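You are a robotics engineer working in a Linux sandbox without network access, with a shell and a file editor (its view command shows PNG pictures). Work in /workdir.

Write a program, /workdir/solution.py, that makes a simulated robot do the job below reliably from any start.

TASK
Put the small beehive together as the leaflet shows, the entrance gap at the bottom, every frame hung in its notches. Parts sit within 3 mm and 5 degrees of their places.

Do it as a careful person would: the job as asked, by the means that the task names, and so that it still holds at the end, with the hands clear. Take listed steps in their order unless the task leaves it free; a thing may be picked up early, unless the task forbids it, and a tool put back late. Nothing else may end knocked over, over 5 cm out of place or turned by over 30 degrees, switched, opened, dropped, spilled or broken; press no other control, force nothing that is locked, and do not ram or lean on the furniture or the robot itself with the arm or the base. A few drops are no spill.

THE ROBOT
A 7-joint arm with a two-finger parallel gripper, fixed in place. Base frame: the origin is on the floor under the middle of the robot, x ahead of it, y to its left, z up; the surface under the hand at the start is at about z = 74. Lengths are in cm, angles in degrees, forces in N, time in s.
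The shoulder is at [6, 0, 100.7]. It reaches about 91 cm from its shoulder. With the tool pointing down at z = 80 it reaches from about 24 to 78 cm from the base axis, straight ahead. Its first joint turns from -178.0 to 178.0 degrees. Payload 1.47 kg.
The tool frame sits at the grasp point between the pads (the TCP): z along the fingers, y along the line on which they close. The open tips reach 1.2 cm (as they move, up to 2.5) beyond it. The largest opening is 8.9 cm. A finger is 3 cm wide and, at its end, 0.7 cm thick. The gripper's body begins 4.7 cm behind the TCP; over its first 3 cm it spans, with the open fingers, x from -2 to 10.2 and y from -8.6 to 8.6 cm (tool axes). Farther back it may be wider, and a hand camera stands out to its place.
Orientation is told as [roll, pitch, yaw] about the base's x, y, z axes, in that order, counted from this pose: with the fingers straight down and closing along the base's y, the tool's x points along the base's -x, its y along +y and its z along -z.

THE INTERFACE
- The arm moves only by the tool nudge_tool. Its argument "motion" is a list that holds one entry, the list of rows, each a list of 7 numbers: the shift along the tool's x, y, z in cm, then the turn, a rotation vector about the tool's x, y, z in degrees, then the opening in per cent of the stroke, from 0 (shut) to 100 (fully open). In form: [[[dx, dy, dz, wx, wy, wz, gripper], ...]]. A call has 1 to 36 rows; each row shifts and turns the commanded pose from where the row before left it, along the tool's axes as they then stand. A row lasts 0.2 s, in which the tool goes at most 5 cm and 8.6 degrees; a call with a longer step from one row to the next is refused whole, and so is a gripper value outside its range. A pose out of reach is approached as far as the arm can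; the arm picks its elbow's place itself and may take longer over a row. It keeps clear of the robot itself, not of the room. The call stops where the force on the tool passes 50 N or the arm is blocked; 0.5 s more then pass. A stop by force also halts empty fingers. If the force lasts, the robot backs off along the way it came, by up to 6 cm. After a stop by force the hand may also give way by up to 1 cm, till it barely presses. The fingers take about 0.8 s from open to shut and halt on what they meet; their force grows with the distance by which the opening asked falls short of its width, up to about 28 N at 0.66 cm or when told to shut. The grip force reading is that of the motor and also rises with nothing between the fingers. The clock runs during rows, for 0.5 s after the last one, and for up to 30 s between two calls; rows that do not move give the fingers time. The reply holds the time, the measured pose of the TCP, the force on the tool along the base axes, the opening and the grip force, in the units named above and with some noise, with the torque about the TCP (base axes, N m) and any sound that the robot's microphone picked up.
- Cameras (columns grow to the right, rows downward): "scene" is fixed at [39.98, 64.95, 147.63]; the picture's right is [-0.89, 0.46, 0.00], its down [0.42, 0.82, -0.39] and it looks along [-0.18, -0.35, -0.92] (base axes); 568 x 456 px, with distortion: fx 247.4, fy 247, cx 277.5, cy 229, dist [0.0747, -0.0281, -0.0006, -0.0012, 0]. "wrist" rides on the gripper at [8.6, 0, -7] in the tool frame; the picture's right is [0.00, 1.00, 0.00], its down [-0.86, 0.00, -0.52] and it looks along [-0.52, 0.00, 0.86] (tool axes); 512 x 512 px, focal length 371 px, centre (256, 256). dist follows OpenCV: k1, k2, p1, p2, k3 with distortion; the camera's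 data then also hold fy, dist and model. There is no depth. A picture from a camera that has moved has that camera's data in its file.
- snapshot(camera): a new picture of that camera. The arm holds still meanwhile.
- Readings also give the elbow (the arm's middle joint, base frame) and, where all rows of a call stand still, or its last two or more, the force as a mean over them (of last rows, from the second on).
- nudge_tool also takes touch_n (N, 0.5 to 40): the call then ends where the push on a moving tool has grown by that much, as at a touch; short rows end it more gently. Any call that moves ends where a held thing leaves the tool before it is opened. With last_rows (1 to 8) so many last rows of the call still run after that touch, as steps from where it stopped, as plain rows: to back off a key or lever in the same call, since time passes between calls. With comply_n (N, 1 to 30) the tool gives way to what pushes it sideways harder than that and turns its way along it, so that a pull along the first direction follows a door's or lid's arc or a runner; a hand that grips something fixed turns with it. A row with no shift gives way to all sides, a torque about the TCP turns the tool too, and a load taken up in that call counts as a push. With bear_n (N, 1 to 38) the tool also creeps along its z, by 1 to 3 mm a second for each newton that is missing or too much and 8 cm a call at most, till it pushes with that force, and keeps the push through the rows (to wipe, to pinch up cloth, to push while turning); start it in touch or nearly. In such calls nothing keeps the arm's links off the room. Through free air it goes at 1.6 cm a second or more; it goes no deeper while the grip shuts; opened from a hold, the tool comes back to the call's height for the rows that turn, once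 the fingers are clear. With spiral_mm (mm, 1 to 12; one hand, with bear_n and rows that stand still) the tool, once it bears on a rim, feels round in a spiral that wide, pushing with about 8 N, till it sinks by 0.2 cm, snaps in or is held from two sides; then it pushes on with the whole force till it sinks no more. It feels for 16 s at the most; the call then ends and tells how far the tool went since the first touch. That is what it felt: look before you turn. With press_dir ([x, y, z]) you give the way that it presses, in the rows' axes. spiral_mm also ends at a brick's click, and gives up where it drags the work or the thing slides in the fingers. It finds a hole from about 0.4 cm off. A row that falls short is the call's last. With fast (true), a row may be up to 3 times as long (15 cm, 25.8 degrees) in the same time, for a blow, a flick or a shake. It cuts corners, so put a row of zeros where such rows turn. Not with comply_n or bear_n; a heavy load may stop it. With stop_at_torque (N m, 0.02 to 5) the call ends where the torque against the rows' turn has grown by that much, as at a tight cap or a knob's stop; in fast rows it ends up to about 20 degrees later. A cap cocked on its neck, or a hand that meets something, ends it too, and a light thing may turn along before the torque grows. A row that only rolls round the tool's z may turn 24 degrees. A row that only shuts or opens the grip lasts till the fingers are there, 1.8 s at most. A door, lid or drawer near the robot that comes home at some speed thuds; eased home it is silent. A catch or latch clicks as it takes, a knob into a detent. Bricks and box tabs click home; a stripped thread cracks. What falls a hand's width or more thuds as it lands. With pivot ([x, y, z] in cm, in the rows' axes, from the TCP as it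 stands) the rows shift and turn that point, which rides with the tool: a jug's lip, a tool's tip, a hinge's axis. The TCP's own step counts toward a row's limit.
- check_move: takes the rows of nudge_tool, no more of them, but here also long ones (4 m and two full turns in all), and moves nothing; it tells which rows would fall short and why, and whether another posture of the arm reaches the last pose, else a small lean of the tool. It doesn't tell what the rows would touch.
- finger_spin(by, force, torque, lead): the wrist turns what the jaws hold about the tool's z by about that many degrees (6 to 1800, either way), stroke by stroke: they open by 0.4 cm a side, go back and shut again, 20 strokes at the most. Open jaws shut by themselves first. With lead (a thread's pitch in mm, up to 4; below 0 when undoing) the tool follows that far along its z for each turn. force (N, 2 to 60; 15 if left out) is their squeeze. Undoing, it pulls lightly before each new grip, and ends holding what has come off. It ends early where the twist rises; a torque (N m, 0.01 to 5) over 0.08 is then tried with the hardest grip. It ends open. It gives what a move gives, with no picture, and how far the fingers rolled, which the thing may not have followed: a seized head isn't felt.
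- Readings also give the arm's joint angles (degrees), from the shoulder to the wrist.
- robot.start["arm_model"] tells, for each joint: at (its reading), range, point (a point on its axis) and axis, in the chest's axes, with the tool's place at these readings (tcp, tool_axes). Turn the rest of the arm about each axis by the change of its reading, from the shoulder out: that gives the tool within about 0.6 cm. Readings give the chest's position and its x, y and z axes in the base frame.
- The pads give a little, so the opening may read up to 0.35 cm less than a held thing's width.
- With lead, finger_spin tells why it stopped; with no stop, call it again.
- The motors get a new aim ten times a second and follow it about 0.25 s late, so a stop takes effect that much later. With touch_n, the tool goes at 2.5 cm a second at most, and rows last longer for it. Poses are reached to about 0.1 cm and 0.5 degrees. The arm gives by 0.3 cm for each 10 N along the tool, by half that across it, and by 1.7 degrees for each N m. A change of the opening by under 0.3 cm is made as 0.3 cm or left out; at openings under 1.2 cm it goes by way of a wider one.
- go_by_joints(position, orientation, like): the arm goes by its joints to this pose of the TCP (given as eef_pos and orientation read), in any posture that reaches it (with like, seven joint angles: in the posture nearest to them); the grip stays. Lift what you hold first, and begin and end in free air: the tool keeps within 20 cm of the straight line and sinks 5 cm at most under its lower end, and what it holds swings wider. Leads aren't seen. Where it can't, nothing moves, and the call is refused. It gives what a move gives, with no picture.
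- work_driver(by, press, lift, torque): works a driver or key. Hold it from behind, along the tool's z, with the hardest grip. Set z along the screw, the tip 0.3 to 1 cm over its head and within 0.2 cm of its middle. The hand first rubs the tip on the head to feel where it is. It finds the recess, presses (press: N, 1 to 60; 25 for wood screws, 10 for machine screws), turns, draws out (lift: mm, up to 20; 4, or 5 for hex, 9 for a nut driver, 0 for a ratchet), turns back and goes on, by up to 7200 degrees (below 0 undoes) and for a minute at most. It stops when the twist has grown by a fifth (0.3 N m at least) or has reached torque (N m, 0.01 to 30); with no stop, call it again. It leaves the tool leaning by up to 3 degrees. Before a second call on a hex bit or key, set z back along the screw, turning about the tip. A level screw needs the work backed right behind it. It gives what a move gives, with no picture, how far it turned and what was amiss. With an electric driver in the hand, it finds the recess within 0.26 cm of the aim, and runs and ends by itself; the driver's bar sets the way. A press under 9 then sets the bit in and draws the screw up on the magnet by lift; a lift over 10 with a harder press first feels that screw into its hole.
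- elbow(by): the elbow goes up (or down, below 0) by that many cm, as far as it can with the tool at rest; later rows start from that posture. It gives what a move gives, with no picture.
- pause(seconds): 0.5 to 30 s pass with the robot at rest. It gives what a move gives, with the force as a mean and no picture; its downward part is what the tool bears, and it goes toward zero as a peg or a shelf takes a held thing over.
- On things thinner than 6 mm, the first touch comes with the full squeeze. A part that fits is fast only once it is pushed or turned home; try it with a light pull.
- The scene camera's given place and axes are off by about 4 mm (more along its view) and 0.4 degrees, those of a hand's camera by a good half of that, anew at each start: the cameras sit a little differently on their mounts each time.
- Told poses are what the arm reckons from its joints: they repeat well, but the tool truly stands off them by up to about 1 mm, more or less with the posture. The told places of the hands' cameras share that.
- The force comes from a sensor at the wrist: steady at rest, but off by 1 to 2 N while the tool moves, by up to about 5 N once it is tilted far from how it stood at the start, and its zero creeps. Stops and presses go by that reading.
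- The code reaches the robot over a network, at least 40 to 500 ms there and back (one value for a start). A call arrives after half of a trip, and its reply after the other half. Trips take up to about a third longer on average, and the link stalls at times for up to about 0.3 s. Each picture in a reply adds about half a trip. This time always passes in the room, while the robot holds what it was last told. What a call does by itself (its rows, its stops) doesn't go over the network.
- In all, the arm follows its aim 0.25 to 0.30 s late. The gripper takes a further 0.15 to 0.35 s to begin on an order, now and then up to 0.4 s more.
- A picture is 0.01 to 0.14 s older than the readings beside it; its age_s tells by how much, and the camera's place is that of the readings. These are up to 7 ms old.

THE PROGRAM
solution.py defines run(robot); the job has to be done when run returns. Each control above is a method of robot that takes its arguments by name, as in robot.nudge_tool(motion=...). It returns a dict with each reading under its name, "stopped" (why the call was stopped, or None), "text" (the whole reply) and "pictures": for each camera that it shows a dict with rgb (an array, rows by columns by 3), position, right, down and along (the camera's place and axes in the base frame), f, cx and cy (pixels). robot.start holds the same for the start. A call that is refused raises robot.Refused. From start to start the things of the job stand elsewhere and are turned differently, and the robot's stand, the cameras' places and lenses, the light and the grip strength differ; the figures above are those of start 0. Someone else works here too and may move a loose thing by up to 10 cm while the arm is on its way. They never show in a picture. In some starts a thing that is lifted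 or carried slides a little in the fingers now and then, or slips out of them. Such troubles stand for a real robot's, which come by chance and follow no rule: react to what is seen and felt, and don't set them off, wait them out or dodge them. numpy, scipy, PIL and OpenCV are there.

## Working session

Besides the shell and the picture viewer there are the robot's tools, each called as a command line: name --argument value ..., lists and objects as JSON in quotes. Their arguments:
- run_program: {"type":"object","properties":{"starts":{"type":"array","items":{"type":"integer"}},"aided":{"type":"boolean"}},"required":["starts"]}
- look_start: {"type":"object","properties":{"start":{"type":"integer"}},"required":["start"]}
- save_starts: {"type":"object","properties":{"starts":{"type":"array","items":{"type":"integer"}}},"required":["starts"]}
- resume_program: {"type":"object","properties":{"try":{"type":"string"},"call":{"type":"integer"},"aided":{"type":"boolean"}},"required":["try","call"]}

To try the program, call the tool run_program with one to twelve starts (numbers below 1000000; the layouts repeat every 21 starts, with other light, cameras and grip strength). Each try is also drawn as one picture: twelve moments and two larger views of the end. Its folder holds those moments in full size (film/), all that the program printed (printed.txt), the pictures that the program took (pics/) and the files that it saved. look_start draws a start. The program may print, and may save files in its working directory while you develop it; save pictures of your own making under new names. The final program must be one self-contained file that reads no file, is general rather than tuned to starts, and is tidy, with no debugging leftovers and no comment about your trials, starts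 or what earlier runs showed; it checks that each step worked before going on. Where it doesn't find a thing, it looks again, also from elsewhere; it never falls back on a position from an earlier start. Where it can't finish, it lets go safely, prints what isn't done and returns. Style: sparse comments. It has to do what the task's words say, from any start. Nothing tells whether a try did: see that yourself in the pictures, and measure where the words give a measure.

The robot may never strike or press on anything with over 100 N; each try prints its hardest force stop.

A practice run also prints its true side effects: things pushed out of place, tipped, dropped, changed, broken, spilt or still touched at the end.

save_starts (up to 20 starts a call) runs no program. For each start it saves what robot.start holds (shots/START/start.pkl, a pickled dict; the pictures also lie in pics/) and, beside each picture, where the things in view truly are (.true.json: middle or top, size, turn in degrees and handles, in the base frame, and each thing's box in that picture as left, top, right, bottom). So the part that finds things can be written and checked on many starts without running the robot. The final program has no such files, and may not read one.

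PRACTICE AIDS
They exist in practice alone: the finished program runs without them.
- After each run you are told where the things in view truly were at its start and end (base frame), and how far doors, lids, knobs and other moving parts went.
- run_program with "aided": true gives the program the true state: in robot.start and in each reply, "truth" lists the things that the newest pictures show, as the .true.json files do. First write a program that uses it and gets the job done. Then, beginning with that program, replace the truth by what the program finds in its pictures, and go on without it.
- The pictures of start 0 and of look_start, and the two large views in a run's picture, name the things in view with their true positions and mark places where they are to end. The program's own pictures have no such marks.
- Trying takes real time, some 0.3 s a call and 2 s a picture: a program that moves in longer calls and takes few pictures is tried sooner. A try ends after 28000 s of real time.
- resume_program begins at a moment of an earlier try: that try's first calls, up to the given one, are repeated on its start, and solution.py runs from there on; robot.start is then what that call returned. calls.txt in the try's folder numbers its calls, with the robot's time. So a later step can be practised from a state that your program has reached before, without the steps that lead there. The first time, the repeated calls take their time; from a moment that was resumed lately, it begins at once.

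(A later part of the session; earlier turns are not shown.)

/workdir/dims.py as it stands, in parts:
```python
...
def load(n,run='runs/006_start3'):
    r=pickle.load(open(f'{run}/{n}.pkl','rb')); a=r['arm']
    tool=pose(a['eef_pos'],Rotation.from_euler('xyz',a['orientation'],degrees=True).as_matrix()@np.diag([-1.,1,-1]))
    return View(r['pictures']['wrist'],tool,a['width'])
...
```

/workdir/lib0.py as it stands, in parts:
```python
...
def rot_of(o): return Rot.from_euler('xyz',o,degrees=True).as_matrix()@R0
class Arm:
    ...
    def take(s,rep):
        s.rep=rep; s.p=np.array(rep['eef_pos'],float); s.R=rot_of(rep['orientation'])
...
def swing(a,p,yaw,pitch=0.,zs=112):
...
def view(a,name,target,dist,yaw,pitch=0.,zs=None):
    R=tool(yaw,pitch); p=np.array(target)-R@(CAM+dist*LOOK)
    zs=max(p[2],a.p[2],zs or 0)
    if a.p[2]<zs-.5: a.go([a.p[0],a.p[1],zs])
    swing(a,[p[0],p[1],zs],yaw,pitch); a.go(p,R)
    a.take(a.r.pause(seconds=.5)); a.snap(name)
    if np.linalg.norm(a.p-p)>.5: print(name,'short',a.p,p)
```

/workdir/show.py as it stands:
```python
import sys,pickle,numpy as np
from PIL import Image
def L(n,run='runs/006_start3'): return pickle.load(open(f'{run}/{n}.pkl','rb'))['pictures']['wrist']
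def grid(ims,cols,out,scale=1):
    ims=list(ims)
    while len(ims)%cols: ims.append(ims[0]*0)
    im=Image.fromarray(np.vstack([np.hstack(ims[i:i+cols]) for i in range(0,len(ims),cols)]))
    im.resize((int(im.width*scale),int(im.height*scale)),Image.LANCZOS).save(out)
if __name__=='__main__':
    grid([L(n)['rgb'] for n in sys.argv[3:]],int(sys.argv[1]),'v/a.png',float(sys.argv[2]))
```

```bash
cd /workdir && cat runs/007_start3/log.txt; python3 -c "
from show import *
R='runs/007_start3'
grid([L(n,R)['rgb'][::-1,::-1] for n in ['lf0','lf1','lf2','pl0','g20','g0']],3,'v/a.png',1.2)"
```

```text
g100 45.5 [56.06, 41.96, 95.0] [-0.1, -0.4, -160.1] [0.0, -0.1, 0.1] 8.88 0.0 None
g75 47.3 [56.06, 41.96, 94.99] [-0.1, -0.4, -160.1] [-0.1, -0.2, -0.2] 6.7 0.0 None
g50 49.0 [56.06, 41.96, 94.99] [-0.1, -0.4, -160.1] [0.1, -0.2, -0.1] 4.48 0.0 None
g30 50.8 [56.06, 41.96, 94.99] [-0.1, -0.4, -160.1] [0.0, -0.1, 0.1] 2.66 0.0 None
g20 52.5 [56.06, 41.96, 94.99] [-0.1, -0.4, -160.1] [0.0, -0.2, -0.1] 1.81 0.0 None
g10 54.2 [56.06, 41.96, 94.99] [-0.1, -0.4, -160.1] [0.0, -0.1, 0.0] 0.81 0.0 None
g0 55.6 [56.06, 41.96, 94.99] [-0.1, -0.4, -160.1] [0.0, -0.2, -0.1] 0.0 22.0 None
above 59.8 [56.03, 41.97, 77.98] [0.1, 0.0, -160.1] [0.1, -0.1, 0.2] 0.0 21.7 None
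touch 64.2 [56.09, 41.98, 76.45] [0.1, 0.0, -160.1] [-0.3, -0.1, 0.6] 0.0 21.8 stopped in row 18: the force on the tool changed by as much as was asked; the commanded pose now lies on the row's line, as far along as the tool got
rest 65.4 [56.1, 41.98, 76.45] [0.1, 0.0, -160.1] [-0.3, -0.2, 0.3] 0.0 21.9 None
above 70.0 [55.95, 41.99, 78.0] [0.0, 0.2, -160.1] [-0.1, -0.1, 0.1] 2.18 0.1 None
touch 74.3 [55.96, 42.03, 76.54] [0.0, 0.2, -160.1] [-0.3, -0.2, 0.5] 2.18 0.1 stopped in row 18: the force on the tool changed by as much as was asked; the commanded pose now lies on the row's line, as far along as the tool got
rest 75.5 [55.97, 42.03, 76.54] [0.0, 0.2, -160.1] [-0.2, 0.0, 0.1] 2.18 0.0 None
above 80.1 [56.05, 42.02, 78.06] [0.2, -0.2, -159.6] [-0.3, -0.2, 0.2] 4.48 0.0 None
touch 84.8 [56.02, 42.04, 76.39] [0.2, -0.2, -159.6] [-0.2, -0.2, 0.7] 4.48 0.0 stopped in row 20: the force on the tool changed by as much as was asked; the commanded pose now lies on the row's line, as far along as the tool got
rest 86.0 [56.03, 42.05, 76.4] [0.2, -0.2, -159.6] [-0.1, -0.2, 0.6] 4.48 0.0 None
moved 88.2 [55.98, 41.91, 85.01] [0.0, 0.2, -160.2] [-0.1, -0.1, -0.5] 4.48 0.0 None
pause 89.4 [56.0, 41.92, 85.0] [0.0, 0.2, -160.1] [-0.1, -0.2, 0.0] 4.48 0.1 None
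pause 90.6 [56.0, 41.92, 85.01] [0.0, 0.2, -160.1] [-0.2, -0.1, -0.1] 4.48 0.0 None
pause 91.8 [56.0, 41.92, 85.01] [0.0, 0.2, -160.1] [-0.4, -0.2, -0.1] 4.48 0.1 None
zero 92.8 [56.0, 41.92, 85.01] [0.0, 0.2, -160.1] [-0.2, -0.2, 0.0] 4.48 0.1 None
zero 93.7 [56.0, 41.92, 85.0] [0.0, 0.2, -160.1] [-0.2, -0.2, 0.0] 4.48 0.1 None
zero 94.7 [56.0, 41.92, 85.01] [0.0, 0.2, -160.1] [-0.1, -0.2, 0.1] 4.48 0.1 None
dy0.02 95.6 [56.0, 41.92, 85.01] [0.0, 0.2, -160.1] [-0.2, -0.2, -0.1] 4.48 0.0 None
dy0.02 96.6 [56.1, 41.89, 85.0] [0.0, 0.2, -160.1] [-0.3, -0.1, 0.0] 4.48 0.0 None
dy0.05 97.5 [56.1, 41.89, 85.0] [0.0, 0.2, -160.1] [-0.2, -0.1, 0.1] 4.48 0.0 None
dy0.05 98.5 [56.1, 41.89, 85.0] [0.0, 0.2, -160.1] [-0.3, 0.0, -0.1] 4.48 0.1 None
dy0.1 99.4 [56.09, 41.71, 85.0] [0.0, 0.2, -160.1] [-0.1, -0.2, 0.1] 4.48 0.1 None
dy0.1 100.4 [56.16, 41.68, 85.01] [0.0, 0.2, -160.1] [-0.2, -0.2, 0.0] 4.48 0.0 None
dy-0.02 101.3 [56.15, 41.68, 85.01] [0.0, 0.2, -160.1] [-0.2, -0.2, 0.1] 4.48 0.1 None
dy-0.05 102.3 [56.15, 41.68, 85.01] [0.0, 0.2, -160.1] [-0.2, -0.1, 0.1] 4.48 0.1 None
dy-0.1 103.2 [56.1, 41.74, 84.99] [0.0, 0.2, -160.1] [-0.2, -0.1, 0.0] 4.48 0.0 None
wz0.1 104.2 [56.11, 41.73, 85.0] [0.0, 0.2, -160.1] [-0.1, -0.2, -0.1] 4.48 0.0 None
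wz0.1 105.1 [56.11, 41.73, 85.0] [0.0, 0.2, -160.1] [-0.1, -0.2, 0.1] 4.48 0.1 None
wz0.3 106.0 [56.11, 41.73, 85.0] [0.0, 0.2, -160.6] [-0.1, -0.2, 0.0] 4.48 0.1 None
wz0.3 107.0 [56.1, 41.74, 85.0] [0.0, 0.2, -161.1] [-0.2, -0.2, 0.2] 4.48 0.1 None
wz-0.1 107.9 [56.1, 41.74, 84.99] [0.0, 0.2, -161.1] [-0.2, -0.1, 0.1] 4.48 0.0 None
wz-0.3 108.9 [56.1, 41.74, 84.99] [0.0, 0.2, -160.6] [-0.3, -0.2, 0.2] 4.48 0.0 None
wx0.1 109.8 [56.1, 41.74, 85.0] [0.0, 0.2, -160.6] [-0.3, -0.2, 0.1] 4.48 0.1 None
wx0.3 110.8 [56.1, 41.74, 85.0] [-0.5, 0.0, -160.6] [-0.2, -0.1, 0.1] 4.48 0.0 None
wx-0.3 111.7 [56.11, 41.74, 84.99] [-0.5, 0.0, -160.6] [-0.2, -0.1, -0.1] 4.48 0.1 None
far 113.7 [49.97, 40.02, 89.94] [0.0, 0.1, -150.1] [-0.2, -0.2, 0.0] 4.48 0.1 None
again 114.6 [50.04, 39.97, 89.93] [0.0, 0.1, -150.1] [-0.2, 0.0, 0.1] 4.48 0.0 None
again 115.5 [50.07, 39.98, 90.01] [0.2, -0.3, -149.6] [-0.1, -0.2, 0.1] 4.48 0.1 None
again 116.5 [49.97, 40.04, 90.02] [0.0, 0.1, -150.2] [-0.2, -0.1, 0.1] 4.48 0.0 None
far 119.6 [50.01, 39.99, 90.01] [0.1, 0.0, -150.4] [-0.1, -0.5, -0.3] 4.48 0.1 None
again 120.7 [49.99, 40.05, 90.04] [-0.4, -0.2, -149.8] [-0.1, -0.3, 0.0] 4.48 0.2 None
again 121.6 [49.99, 40.03, 90.02] [0.1, -0.1, -149.9] [-0.1, -0.1, 0.1] 4.48 0.1 None
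again 122.5 [49.98, 40.04, 90.02] [0.1, -0.1, -149.9] [-0.2, -0.2, 0.0] 4.48 0.1 None
far 124.9 [49.9, 39.95, 89.92] [-0.2, 0.3, -150.0] [-0.3, 0.2, -0.1] 4.48 0.0 None
again 125.9 [50.07, 40.0, 90.04] [0.0, -0.2, -150.0] [-0.2, -0.2, 0.1] 4.48 0.1 None
again 126.8 [50.01, 40.1, 90.09] [0.0, -0.2, -150.0] [-0.3, -0.3, 0.1] 4.48 0.0 None
again 127.8 [50.03, 39.92, 89.97] [0.3, 0.5, -150.0] [-0.3, -0.1, 0.2] 4.48 0.0 None
time: 129.1
eef_pos: [55.92, 41.96, 84.9]
orientation: [0.0, -0.3, -160.1]
ft_force: [0.0, -0.4, -0.1]
torque: [0.06, 0.0, 0.0]
width: 4.48
grasp_force: 0.1
joint angles: [65.6, 50.1, -40.2, 73.3, 32.4, 68.2, 3.8]
elbow: [19.39, 21.41, 116.39]
joints allow a turn about the tool's z of: [180.0, -200.0]
chest position: [0.01, -0.01, 100.69]
chest axes: [[1.0, -0.0001, 0.0], [0.0001, 1.0, 0.0], [0.0, 0.0, 1.0]]
```

View /workdir/v/a.png

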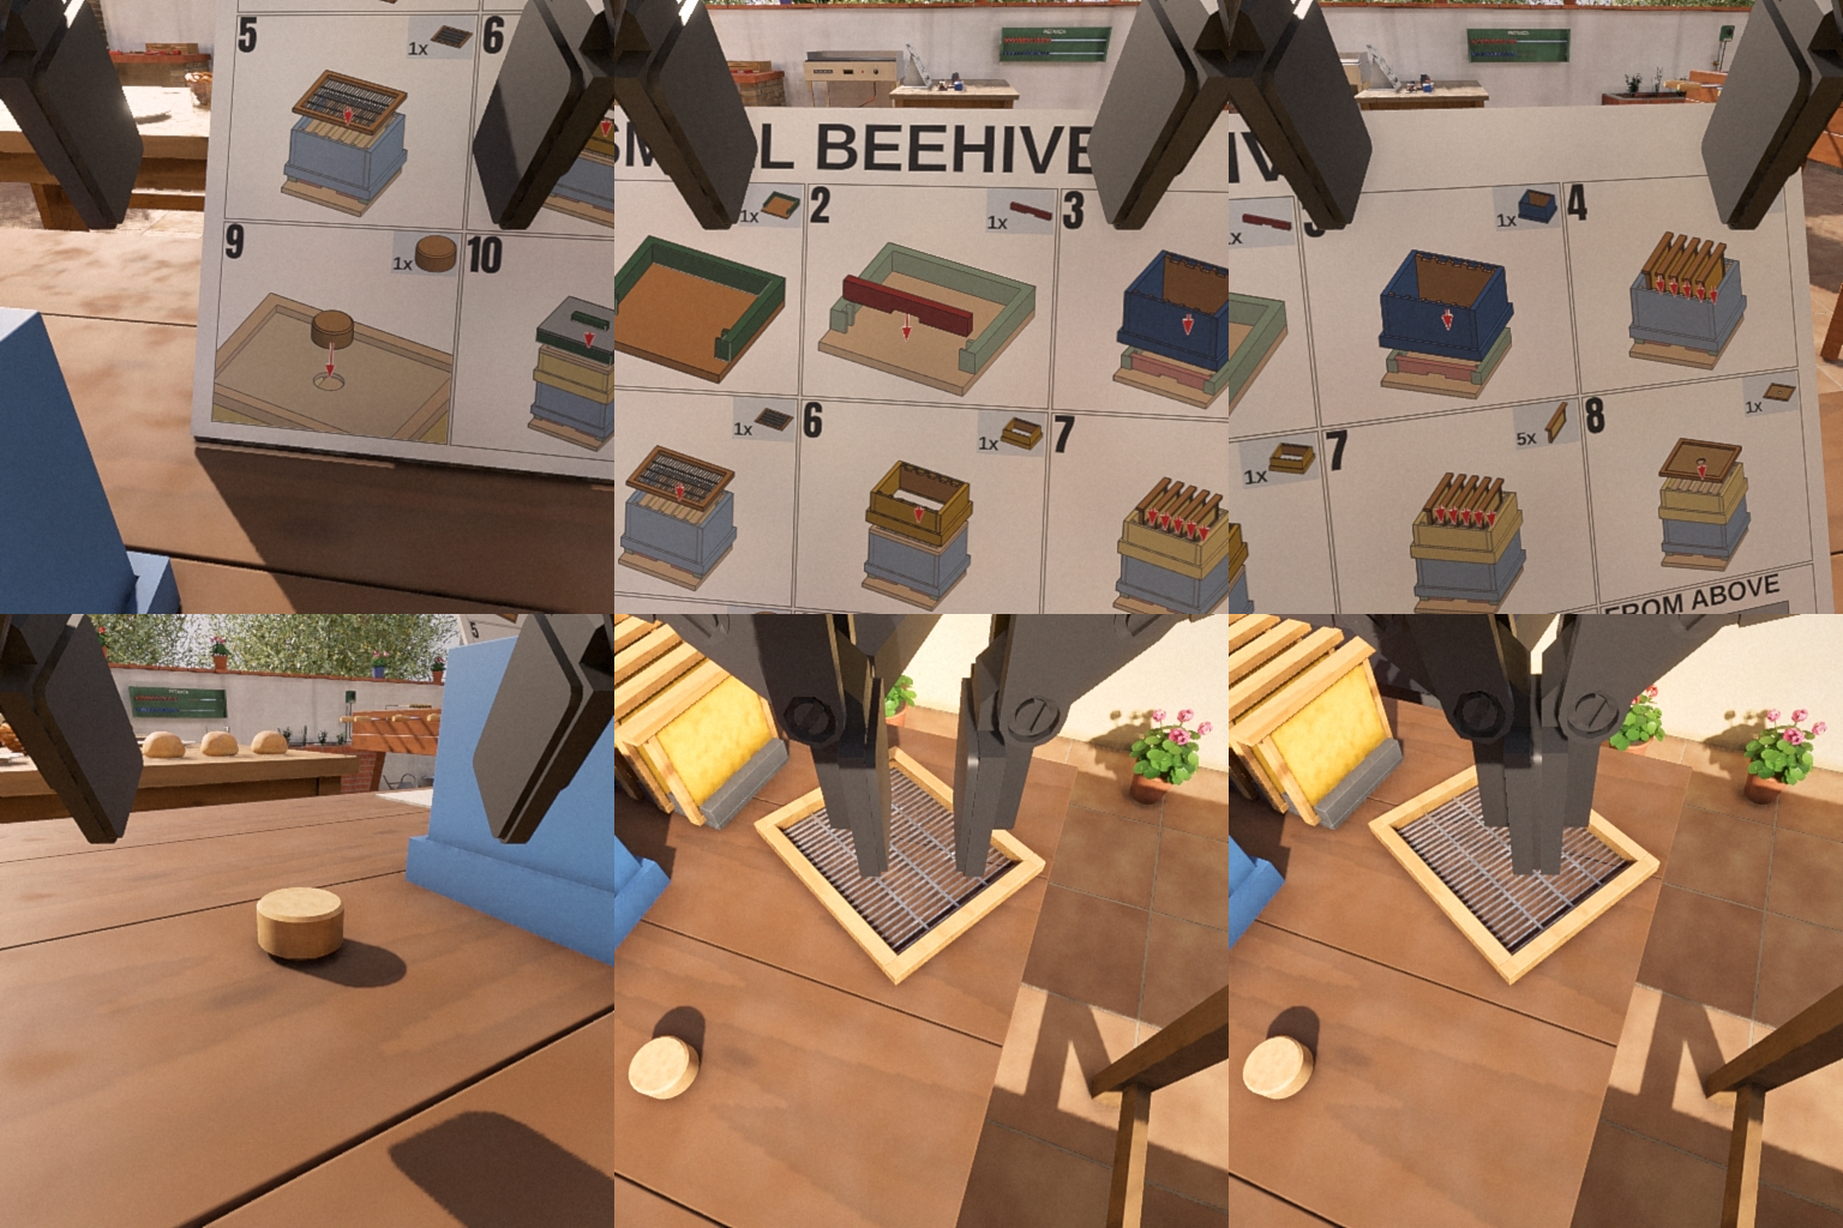

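```bash
cd /workdir
cat lib0.py > solution.py; cat >> solution.py <<'E'
def run(robot):
    a=Arm(robot); D=[]
    def nudge(t,rows,**k):
        a.take(robot.nudge_tool(motion=[rows],**k)); D.append((t,rows,a.rep['eef_pos'],a.rep['orientation'],a.rep['joint angles']))
    swing(a,[46,-12,100],200,0)
    nudge('0',[[0,0,0,0,0,0,100]])
    for ax,d,n in ((0,.02,25),(1,.02,25),(2,.02,25),(0,-.02,15),(3,.1,20),(4,.1,20),(5,.1,20),(5,-.1,10),(2,.3,15)):
        for i in range(n):
            r=[0,0,0,0,0,0,100]; r[ax]=d; nudge(f'{ax}',[r])
    pickle.dump(D,open('D.pkl','wb'))
E
```

```text
(no output)
```

run_program --starts '[3]'

```text
start 3: the program ran to its end; ended at 173 s after 177 calls; force stops 0; side effects: none; picture: runs/008_start3/film.png
truly, at the start (base frame, cm): hive floor middle [46.5, -11.7, 76.0], turned -93.0 degrees; entrance block middle [32.3, -16.3, 75.4], turned -103.0 degrees; brood box middle [59.5, 9.5, 79.6], turned -90.0 degrees; deep frame middle [40.3, 18.8, 79.2], turned -96.0 degrees; deep frame middle [39.9, 15.4, 79.2], turned -96.0 degrees; deep frame middle [39.5, 12.1, 79.2], turned -96.0 degrees; deep frame middle [39.2, 8.7, 79.2], turned -96.0 degrees; deep frame middle [38.8, 5.3, 79.2], turned -96.0 degrees; queen excluder middle [42.4, 34.7, 74.5], turned 61.0 degrees; honey box middle [58.4, -35.9, 78.2], turned -89.0 degrees; shallow frame middle [41.7, -31.0, 77.4], turned -109.0 degrees; shallow frame middle [40.6, -34.2, 77.4], turned -109.0 degrees; shallow frame middle [39.4, -37.5, 77.4], turned -109.0 degrees; shallow frame middle [38.3, -40.7, 77.4], turned -109.0 degrees; shallow frame middle [37.2, -43.9, 77.4], turned -109.0 degrees; crown board middle [39.6, -61.4, 74.5], turned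 -87.0 degrees
truly, at the end (base frame, cm): hive floor middle [46.5, -11.7, 76.0], turned -93.0 degrees; entrance block middle [32.3, -16.3, 75.4], turned -103.0 degrees; brood box middle [59.5, 9.5, 79.6], turned -90.0 degrees; deep frame middle [40.3, 18.8, 79.2], turned -96.0 degrees; deep frame middle [39.9, 15.4, 79.2], turned -96.0 degrees; deep frame middle [39.5, 12.1, 79.2], turned -96.0 degrees; deep frame middle [39.2, 8.7, 79.2], turned -96.0 degrees; deep frame middle [38.8, 5.3, 79.2], turned -96.0 degrees; queen excluder middle [42.4, 34.7, 74.5], turned 61.0 degrees; honey box middle [58.4, -35.9, 78.2], turned -89.0 degrees; shallow frame middle [41.7, -31.0, 77.4], turned -109.0 degrees; shallow frame middle [40.6, -34.2, 77.4], turned -109.0 degrees; shallow frame middle [39.4, -37.5, 77.4], turned -109.0 degrees; shallow frame middle [38.3, -40.7, 77.4], turned -109.0 degrees; shallow frame middle [37.2, -43.9, 77.4], turned -109.0 degrees; crown board middle [39.6, -61.4, 74.5], turned -87.0 degrees
```

```bash
cd /workdir && python3 -c "
from lib0 import *
D=pickle.load(open('runs/008_start3/D.pkl','rb'))
p0=np.array(D[0][2]);Ra=rot_of(D[0][3]);cum=np.zeros(6);last=np.zeros(6)
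print(D[0][2:])
for t,rows,p,o,j in D:
    cum+=rows[0][:6]
    m=np.r_[Ra.T@(p-p0),Rot.from_matrix(Ra.T@rot_of(o)).as_rotvec(degrees=True)]
    if np.abs(m-last)[:3].max()>.025 or np.abs(m-last)[3:].max()>.15: print(t,cum.round(2),'err',(m-cum).round(2),'jump',(m-last).round(2),p); last=m
"
```

```text
([45.98, -11.97, 99.96], [-0.1, 0.0, -160.1], [-13.8, -11.1, -2.7, 123.4, -0.5, 67.7, -36.2])
0 [0.08 0.   0.   0.   0.   0.  ] err [ 0.09  0.04  0.02 -0.   -0.   -0.1 ] jump [ 0.17  0.04  0.02 -0.   -0.   -0.1 ] [46.15, -11.95, 99.94]
0 [0.2 0.  0.  0.  0.  0. ] err [ 0.05 -0.03  0.02 -0.   -0.   -0.1 ] jump [ 0.09 -0.06  0.    0.    0.    0.  ] [46.21, -11.86, 99.94]
0 [0.28 0.   0.   0.   0.   0.  ] err [0.03 0.07 0.01 0.   0.   0.  ] jump [ 0.05  0.09 -0.01  0.    0.    0.1 ] [46.29, -11.93, 99.95]
0 [0.32 0.   0.   0.   0.   0.  ] err [ 0.08  0.02  0.03 -0.   -0.   -0.1 ] jump [ 0.09 -0.05  0.02 -0.   -0.   -0.1 ] [46.36, -11.85, 99.93]
0 [0.44 0.   0.   0.   0.   0.  ] err [ 0.05 -0.06  0.03 -0.   -0.   -0.1 ] jump [ 0.09 -0.07  0.    0.    0.    0.  ] [46.42, -11.75, 99.93]
0 [0.48 0.   0.   0.   0.   0.  ] err [0.02 0.05 0.02 0.   0.   0.  ] jump [ 0.01  0.11 -0.01  0.    0.    0.1 ] [46.47, -11.85, 99.94]
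1 [0.5 0.1 0.  0.  0.  0. ] err [0.09 0.04 0.03 0.   0.   0.  ] jump [0.09 0.08 0.01 0.   0.   0.  ] [46.58, -11.9, 99.93]
1 [0.5 0.2 0.  0.  0.  0. ] err [-0.02  0.01  0.01  0.    0.    0.  ] jump [-0.11  0.07 -0.02  0.    0.    0.  ] [46.5, -12.0, 99.95]
1 [0.5  0.22 0.   0.   0.   0.  ] err [0.05 0.09 0.01 0.   0.   0.  ] jump [ 0.07  0.11 -0.    0.    0.    0.  ] [46.6, -12.08, 99.95]
1 [0.5  0.34 0.   0.   0.   0.  ] err [ 0.07  0.05 -0.    0.    0.    0.  ] jump [ 0.03  0.07 -0.01  0.    0.    0.  ] [46.65, -12.14, 99.96]
1 [0.5 0.4 0.  0.  0.  0. ] err [-0.01  0.02  0.02  0.    0.    0.  ] jump [-0.09  0.03  0.02  0.    0.    0.  ] [46.58, -12.2, 99.94]
1 [0.5  0.46 0.   0.   0.   0.  ] err [0.04 0.05 0.02 0.   0.   0.  ] jump [ 0.05  0.09 -0.    0.    0.    0.  ] [46.66, -12.27, 99.94]
2 [0.5  0.5  0.08 0.   0.   0.  ] err [0.04 0.   0.05 0.   0.   0.  ] jump [ 0.   -0.01  0.11  0.    0.    0.  ] [46.66, -12.26, 99.83]
2 [0.5  0.5  0.18 0.   0.   0.  ] err [0.03 0.01 0.02 0.   0.   0.  ] jump [-0.01  0.01  0.07  0.    0.    0.  ] [46.65, -12.27, 99.76]
2 [0.5  0.5  0.28 0.   0.   0.  ] err [0.04 0.   0.05 0.   0.   0.  ] jump [ 0.01 -0.01  0.13  0.    0.    0.  ] [46.66, -12.26, 99.63]
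2 [0.5  0.5  0.38 0.   0.   0.  ] err [0.03 0.01 0.05 0.   0.   0.  ] jump [-0.01  0.01  0.1   0.    0.    0.  ] [46.65, -12.27, 99.53]
2 [0.5  0.5  0.48 0.   0.   0.  ] err [0.05 0.02 0.04 0.   0.   0.  ] jump [0.02 0.01 0.09 0.   0.   0.  ] [46.67, -12.27, 99.44]
0 [0.44 0.5  0.5  0.   0.   0.  ] err [ 0.01  0.07 -0.    0.    0.    0.  ] jump [-0.09  0.05 -0.02  0.    0.    0.  ] [46.6, -12.35, 99.46]
0 [0.34 0.5  0.5  0.   0.   0.  ] err [ 0.05 -0.04  0.02 -0.   -0.   -0.1 ] jump [-0.07 -0.11  0.02 -0.   -0.   -0.1 ] [46.5, -12.27, 99.44]
0 [0.32 0.5  0.5  0.   0.   0.  ] err [-0.02  0.01  0.02  0.    0.    0.  ] jump [-0.08  0.05 -0.    0.    0.    0.1 ] [46.44, -12.35, 99.44]
0 [0.2 0.5 0.5 0.  0.  0. ] err [0.01 0.08 0.03 0.   0.   0.  ] jump [-0.1   0.06  0.01  0.    0.    0.  ] [46.37, -12.44, 99.43]
3 [0.2 0.5 0.5 0.5 0.  0. ] err [ 0.02  0.07  0.02 -0.1  -0.2   0.  ] jump [ 0.01 -0.01 -0.01  0.4  -0.2   0.  ] [46.38, -12.43, 99.44]
3 [0.2 0.5 0.5 0.6 0.  0. ] err [ 0.01  0.04  0.01 -0.2  -0.2   0.  ] jump [-0.01 -0.03 -0.01  0.    0.    0.  ] [46.36, -12.41, 99.45]
3 [0.2 0.5 0.5 0.8 0.  0. ] err [-0.01  0.05  0.01 -0.1   0.2  -0.  ] jump [-0.01  0.01 -0.    0.3   0.4  -0.  ] [46.35, -12.42, 99.45]
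3 [0.2 0.5 0.5 1.1 0.  0. ] err [ 0.01  0.06  0.03 -0.   -0.1   0.  ] jump [ 0.02  0.01  0.02  0.4  -0.3   0.  ] [46.37, -12.42, 99.43]
3 [0.2 0.5 0.5 1.7 0.  0. ] err [ 0.03  0.03 -0.01  0.1   0.1  -0.  ] jump [ 0.02 -0.02 -0.04  0.7   0.2  -0.  ] [46.38, -12.39, 99.47]
4 [0.2 0.5 0.5 2.  0.5 0. ] err [ 0.01  0.03 -0.02 -0.    0.1  -0.01] jump [-0.02 -0.01 -0.01  0.2   0.5  -0.01] [46.36, -12.39, 99.48]
4 [0.2 0.5 0.5 2.  1.  0. ] err [ 0.    0.03 -0.04 -0.2   0.2  -0.02] jump [-0.01  0.01 -0.02 -0.2   0.6  -0.01] [46.35, -12.4, 99.5]
4 [0.2 0.5 0.5 2.  1.6 0. ] err [-0.    0.04 -0.02  0.1   0.1  -0.03] jump [-0.    0.01  0.02  0.3   0.5  -0.01] [46.35, -12.41, 99.48]
4 [0.2 0.5 0.5 2.  1.9 0. ] err [ 0.01  0.04 -0.02 -0.4  -0.   -0.13] jump [ 0.01  0.   -0.   -0.5   0.2  -0.1 ] [46.36, -12.41, 99.48]
4 [0.2 0.5 0.5 2.  2.  0. ] err [-0.    0.02 -0.03 -0.3  -0.1  -0.13] jump [-0.01 -0.03 -0.01  0.1  -0.   -0.  ] [46.34, -12.39, 99.49]
5 [0.2 0.5 0.5 2.  2.  0.4] err [-0.    0.02 -0.02 -0.31 -0.09 -0.03] jump [ 0.    0.    0.01 -0.01  0.01  0.5 ] [46.34, -12.39, 99.48]
5 [0.2 0.5 0.5 2.  2.  0.9] err [-0.    0.02 -0.02 -0.32 -0.08  0.07] jump [ 0.    0.    0.   -0.01  0.01  0.6 ] [46.34, -12.39, 99.48]
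5 [0.2 0.5 0.5 2.  2.  1.4] err [-0.    0.02 -0.02 -0.32 -0.08 -0.03] jump [ 0.    0.    0.   -0.01  0.01  0.4 ] [46.34, -12.39, 99.48]
5 [0.2 0.5 0.5 2.  2.  1.9] err [-0.    0.02 -0.02 -0.33 -0.07 -0.03] jump [ 0.    0.    0.   -0.01  0.01  0.5 ] [46.34, -12.39, 99.48]
5 [0.2 0.5 0.5 2.  2.  1.6] err [-0.    0.02 -0.02 -0.32 -0.08 -0.23] jump [ 0.    0.    0.    0.01 -0.01 -0.5 ] [46.34, -12.39, 99.48]
5 [0.2 0.5 0.5 2.  2.  1.1] err [-0.    0.02 -0.02 -0.32 -0.09 -0.23] jump [ 0.    0.    0.    0.01 -0.01 -0.5 ] [46.34, -12.39, 99.48]
2 [0.2 0.5 0.8 2.  2.  1. ] err [ 0.01  0.01  0.01 -0.32 -0.09 -0.13] jump [ 0.01 -0.01  0.33  0.    0.    0.  ] [46.35, -12.38, 99.15]
2 [0.2 0.5 1.1 2.  2.  1. ] err [ 0.01  0.01  0.03 -0.32 -0.09 -0.13] jump [0.   0.   0.32 0.   0.   0.  ] [46.35, -12.38, 98.83]
2 [0.2 0.5 1.4 2.  2.  1. ] err [ 0.05  0.03 -0.03 -0.32 -0.09 -0.13] jump [0.04 0.01 0.24 0.   0.   0.  ] [46.39, -12.38, 98.59]
2 [0.2 0.5 1.7 2.  2.  1. ] err [ 0.07  0.01 -0.02 -0.32 -0.08 -0.03] jump [ 0.03 -0.02  0.31 -0.    0.    0.1 ] [46.41, -12.35, 98.28]
2 [0.2 0.5 2.  2.  2.  1. ] err [ 0.12 -0.06  0.05 -0.32 -0.09 -0.13] jump [ 0.05 -0.07  0.37  0.   -0.   -0.1 ] [46.43, -12.27, 97.91]
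2 [0.2 0.5 2.3 2.  2.  1. ] err [ 0.14 -0.03  0.04 -0.32 -0.09 -0.13] jump [0.02 0.03 0.29 0.   0.   0.  ] [46.46, -12.29, 97.62]
2 [0.2 0.5 2.6 2.  2.  1. ] err [ 0.14 -0.03 -0.04 -0.32 -0.09 -0.13] jump [0.   0.   0.22 0.   0.   0.  ] [46.46, -12.29, 97.4]
2 [0.2 0.5 2.9 2.  2.  1. ] err [ 0.13 -0.03  0.01 -0.32 -0.09 -0.13] jump [-0.01 -0.    0.35  0.    0.    0.  ] [46.45, -12.29, 97.05]
2 [0.2 0.5 3.2 2.  2.  1. ] err [ 0.11 -0.11  0.02 -0.32 -0.09 -0.13] jump [-0.03 -0.07  0.31  0.    0.    0.  ] [46.4, -12.23, 96.74]
2 [0.2 0.5 3.5 2.  2.  1. ] err [ 0.08 -0.07  0.01 -0.32 -0.09 -0.13] jump [-0.02  0.03  0.29  0.    0.    0.  ] [46.39, -12.27, 96.45]
2 [0.2 0.5 3.8 2.  2.  1. ] err [ 0.2  -0.11  0.01 -0.32 -0.09 -0.13] jump [ 0.12 -0.04  0.3   0.    0.    0.  ] [46.49, -12.19, 96.15]
2 [0.2 0.5 4.1 2.  2.  1. ] err [ 0.18 -0.12 -0.   -0.32 -0.09 -0.13] jump [-0.03 -0.01  0.29  0.    0.    0.  ] [46.46, -12.19, 95.86]
2 [0.2 0.5 4.4 2.  2.  1. ] err [ 0.18 -0.13  0.03 -0.32 -0.09 -0.13] jump [ 0.   -0.01  0.33  0.    0.    0.  ] [46.46, -12.18, 95.53]
2 [0.2 0.5 4.7 2.  2.  1. ] err [ 0.2  -0.12  0.02 -0.32 -0.09 -0.13] jump [0.02 0.01 0.29 0.   0.   0.  ] [46.48, -12.18, 95.24]
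2 [0.2 0.5 5.  2.  2.  1. ] err [ 0.18 -0.1   0.03 -0.32 -0.09 -0.13] jump [-0.02  0.03  0.31  0.    0.    0.  ] [46.47, -12.21, 94.93]
```

```bash
cd /workdir
python3 -c "
from show import *
import cv2
R='runs/007_start3'
ims=[]
for n in ['g0','g20','g50']:
    im=L(n,R)['rgb'][280:512,240:440].astype(float); im=(255*(im/255)**.55).astype(np.uint8)
    im=cv2.resize(im,None,fx=3,fy=3,interpolation=cv2.INTER_CUBIC)
    for u in range(240,440,20): cv2.line(im,((u-240)*3+1,0),((u-240)*3+1,700),(0,255,255),1); cv2.putText(im,str(u),((u-240)*3+2,10),0,.4,(0,0,255))
    for v in range(280,512,20): cv2.line(im,(0,(v-280)*3+1),(700,(v-280)*3+1),(0,255,255),1); cv2.putText(im,str(v),(2,(v-280)*3+12),0,.4,(0,0,255))
    ims.append(im)
grid(ims,3,'v/a.png',1)"
```

```text
(no output)
```

View /workdir/v/a.png

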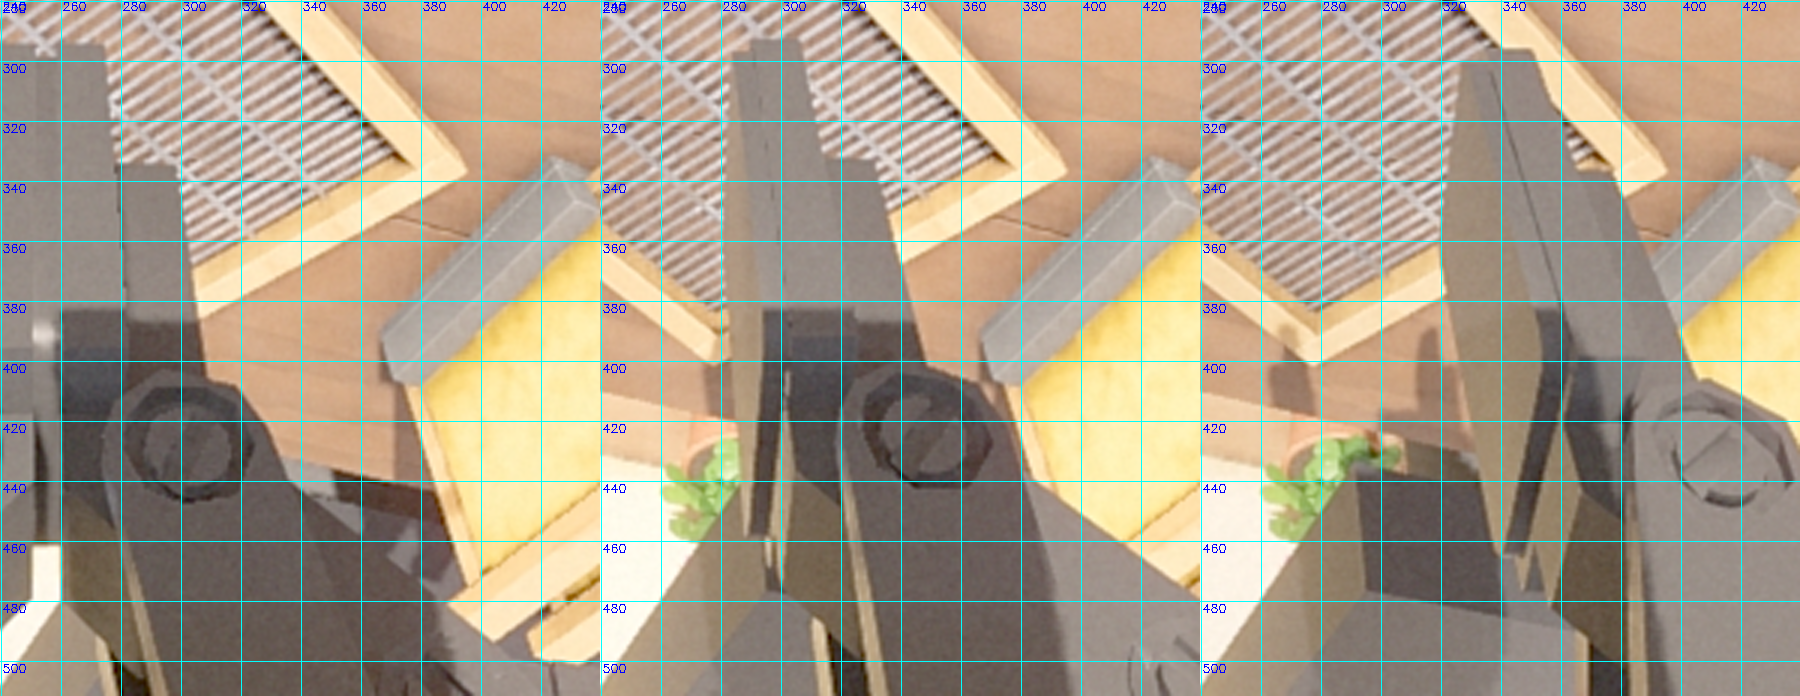

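```bash
cd /workdir && python3 -c "
import pickle
for n in 'floor0 floor2 floor4 brood0 brood2 brood4 excl0 excl2 excl4 honey0 honey1 honey2 honey3 honey4 crown1 crown2 crown3 crown4 roof0 roof1 roof2 roof3 roof4'.split():
    a=pickle.load(open(f'runs/006_start3/{n}.pkl','rb'))['arm']; print(n,a['time'],a['eef_pos'],a['orientation'],a['joint angles'],a['elbow'])
"; sed -n 125,150p runs/006_start3/calls.txt | tr '\n' ';'
```

```text
floor0 4.0 [40.63, -12.13, 93.99] [-0.1, -0.1, 3.9] [-34.9, -18.7, 14.7, 140.0, 5.5, 58.2, 152.2] [3.0, 3.7, 130.1]
floor2 18.0 [52.12, -13.31, 93.96] [-0.1, 0.1, 163.6] [-21.1, 3.5, 5.1, 117.6, -0.3, 58.9, 0.4] [12.71, -2.1, 129.59]
floor4 32.6 [42.91, -10.69, 94.54] [0.2, 31.0, 164.0] [-26.2, -34.3, 12.9, 163.6, 17.2, 19.7, -12.1] [-4.51, 6.49, 127.78]
brood0 80.9 [54.87, 6.83, 99.1] [-0.3, -0.1, 30.3] [15.0, 3.5, -7.2, 108.9, 0.2, 67.4, 157.5] [12.89, 1.21, 129.6]
brood2 92.7 [64.79, 10.43, 99.21] [-0.1, 0.1, -169.9] [4.2, 24.8, 7.7, 80.2, -3.2, 75.1, 1.9] [22.91, 1.9, 125.09]
brood4 105.2 [55.75, 8.82, 99.58] [-0.1, 30.9, -170.2] [-11.1, -13.0, 21.1, 137.5, 10.4, 24.0, -7.3] [4.6, 2.21, 130.43]
excl0 150.9 [40.03, 29.9, 91.19] [0.0, 0.0, 63.5] [-53.7, -24.7, 88.8, 124.4, 29.0, 59.7, 135.9] [3.01, 12.9, 127.39]
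excl2 165.4 [46.18, 38.39, 91.18] [-0.1, 0.0, -136.4] [-97.5, -25.7, 134.4, 100.9, 20.7, 62.1, -13.8] [11.8, 15.39, 125.49]
excl4 180.5 [39.71, 32.17, 91.61] [0.3, 31.0, -136.4] [-109.7, 11.9, 150.0, 150.5, -24.1, 9.6, 18.4] [7.9, -2.41, 130.3]
honey0 191.7 [53.18, -34.58, 96.15] [-0.2, -0.1, -14.3] [-170.1, -38.3, 116.0, 86.6, 34.8, 76.8, 137.1] [26.51, -1.19, 122.3]
honey1 197.6 [54.82, -38.24, 97.91] [-0.1, -0.1, 33.4] [-175.6, -60.8, 93.3, 69.8, 61.4, 96.8, 80.2] [31.99, -3.29, 114.8]
honey2 201.4 [55.92, -37.77, 97.96] [-0.6, 0.3, 45.6] [-175.5, -60.3, 94.7, 68.5, 60.6, 95.9, 69.9] [32.0, -3.21, 114.8]
honey3 210.6 [61.45, -31.47, 96.12] [-0.2, 0.0, -124.3] [-173.6, -53.0, 112.2, 66.3, 47.6, 88.2, -107.3] [30.98, -2.09, 116.81]
honey4 217.9 [55.3, -33.79, 96.56] [-0.2, 31.0, 145.5] [-139.9, -50.6, 89.2, 114.9, 75.8, 51.5, -46.2] [26.7, 10.49, 119.4]
crown1 275.8 [35.36, -63.73, 90.25] [-0.1, 0.0, 28.7] [-62.5, 57.5, -7.4, 40.7, 6.3, 81.9, 84.0] [18.12, -24.7, 112.0]
crown2 280.2 [35.72, -63.61, 93.36] [-0.2, 0.0, 35.4] [-64.0, 63.8, -4.7, 24.1, 4.3, 92.0, 78.7] [18.2, -25.88, 108.99]
crown3 289.1 [43.87, -59.1, 90.26] [-0.1, 0.0, -151.4] [-62.9, 58.9, 15.4, 38.9, -13.3, 83.4, -81.8] [19.88, -24.01, 111.5]
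crown4 296.5 [39.35, -60.76, 91.02] [-0.2, 19.9, 118.7] [-58.4, 33.0, -3.6, 87.7, 3.3, 39.4, -2.1] [16.42, -17.49, 122.4]
roof0 303.3 [44.63, -58.75, 97.81] [-0.7, 10.5, 48.6] [-49.3, 59.8, -16.0, 26.0, 3.9, 91.6, 74.5] [23.1, -22.1, 111.09]
roof1 306.7 [44.64, -58.79, 97.71] [-0.7, 10.5, 48.6] [-49.4, 60.2, -16.0, 25.4, 3.9, 91.8, 74.5] [23.11, -22.09, 110.9]
roof2 310.1 [44.94, -58.75, 97.58] [-0.6, 10.4, 50.3] [-49.7, 60.9, -14.8, 24.3, 3.1, 92.1, 73.2] [23.1, -22.31, 110.5]
roof3 315.5 [49.68, -57.56, 97.37] [0.7, 7.9, 104.8] [-50.6, 61.3, -4.4, 23.8, 0.2, 87.9, 22.8] [23.63, -22.02, 110.21]
roof4 321.2 [53.54, -57.14, 95.56] [-0.2, 30.7, 129.4] [-51.3, 35.2, 1.4, 81.9, -1.3, 32.2, 1.1] [19.29, -16.5, 121.61]
125 192.9 s nudge_tool;126 195.5 s nudge_tool;127 196.4 s nudge_tool;128 197.6 s pause;129 197.8 s snapshot;130 199.3 s nudge_tool;131 200.2 s nudge_tool;132 201.4 s pause;133 201.6 s snapshot;134 208.5 s nudge_tool;135 209.4 s nudge_tool;136 210.6 s pause;137 210.8 s snapshot;138 211.9 s nudge_tool;139 215.8 s nudge_tool;140 216.7 s nudge_tool;141 217.9 s pause;142 218.2 s snapshot;143 219.2 s nudge_tool;144 224.7 s nudge_tool;145 225.9 s nudge_tool;146 227.1 s pause;147 227.3 s snapshot;148 228.6 s nudge_tool;149 231.7 s nudge_tool;150 233.0 s nudge_tool;
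```

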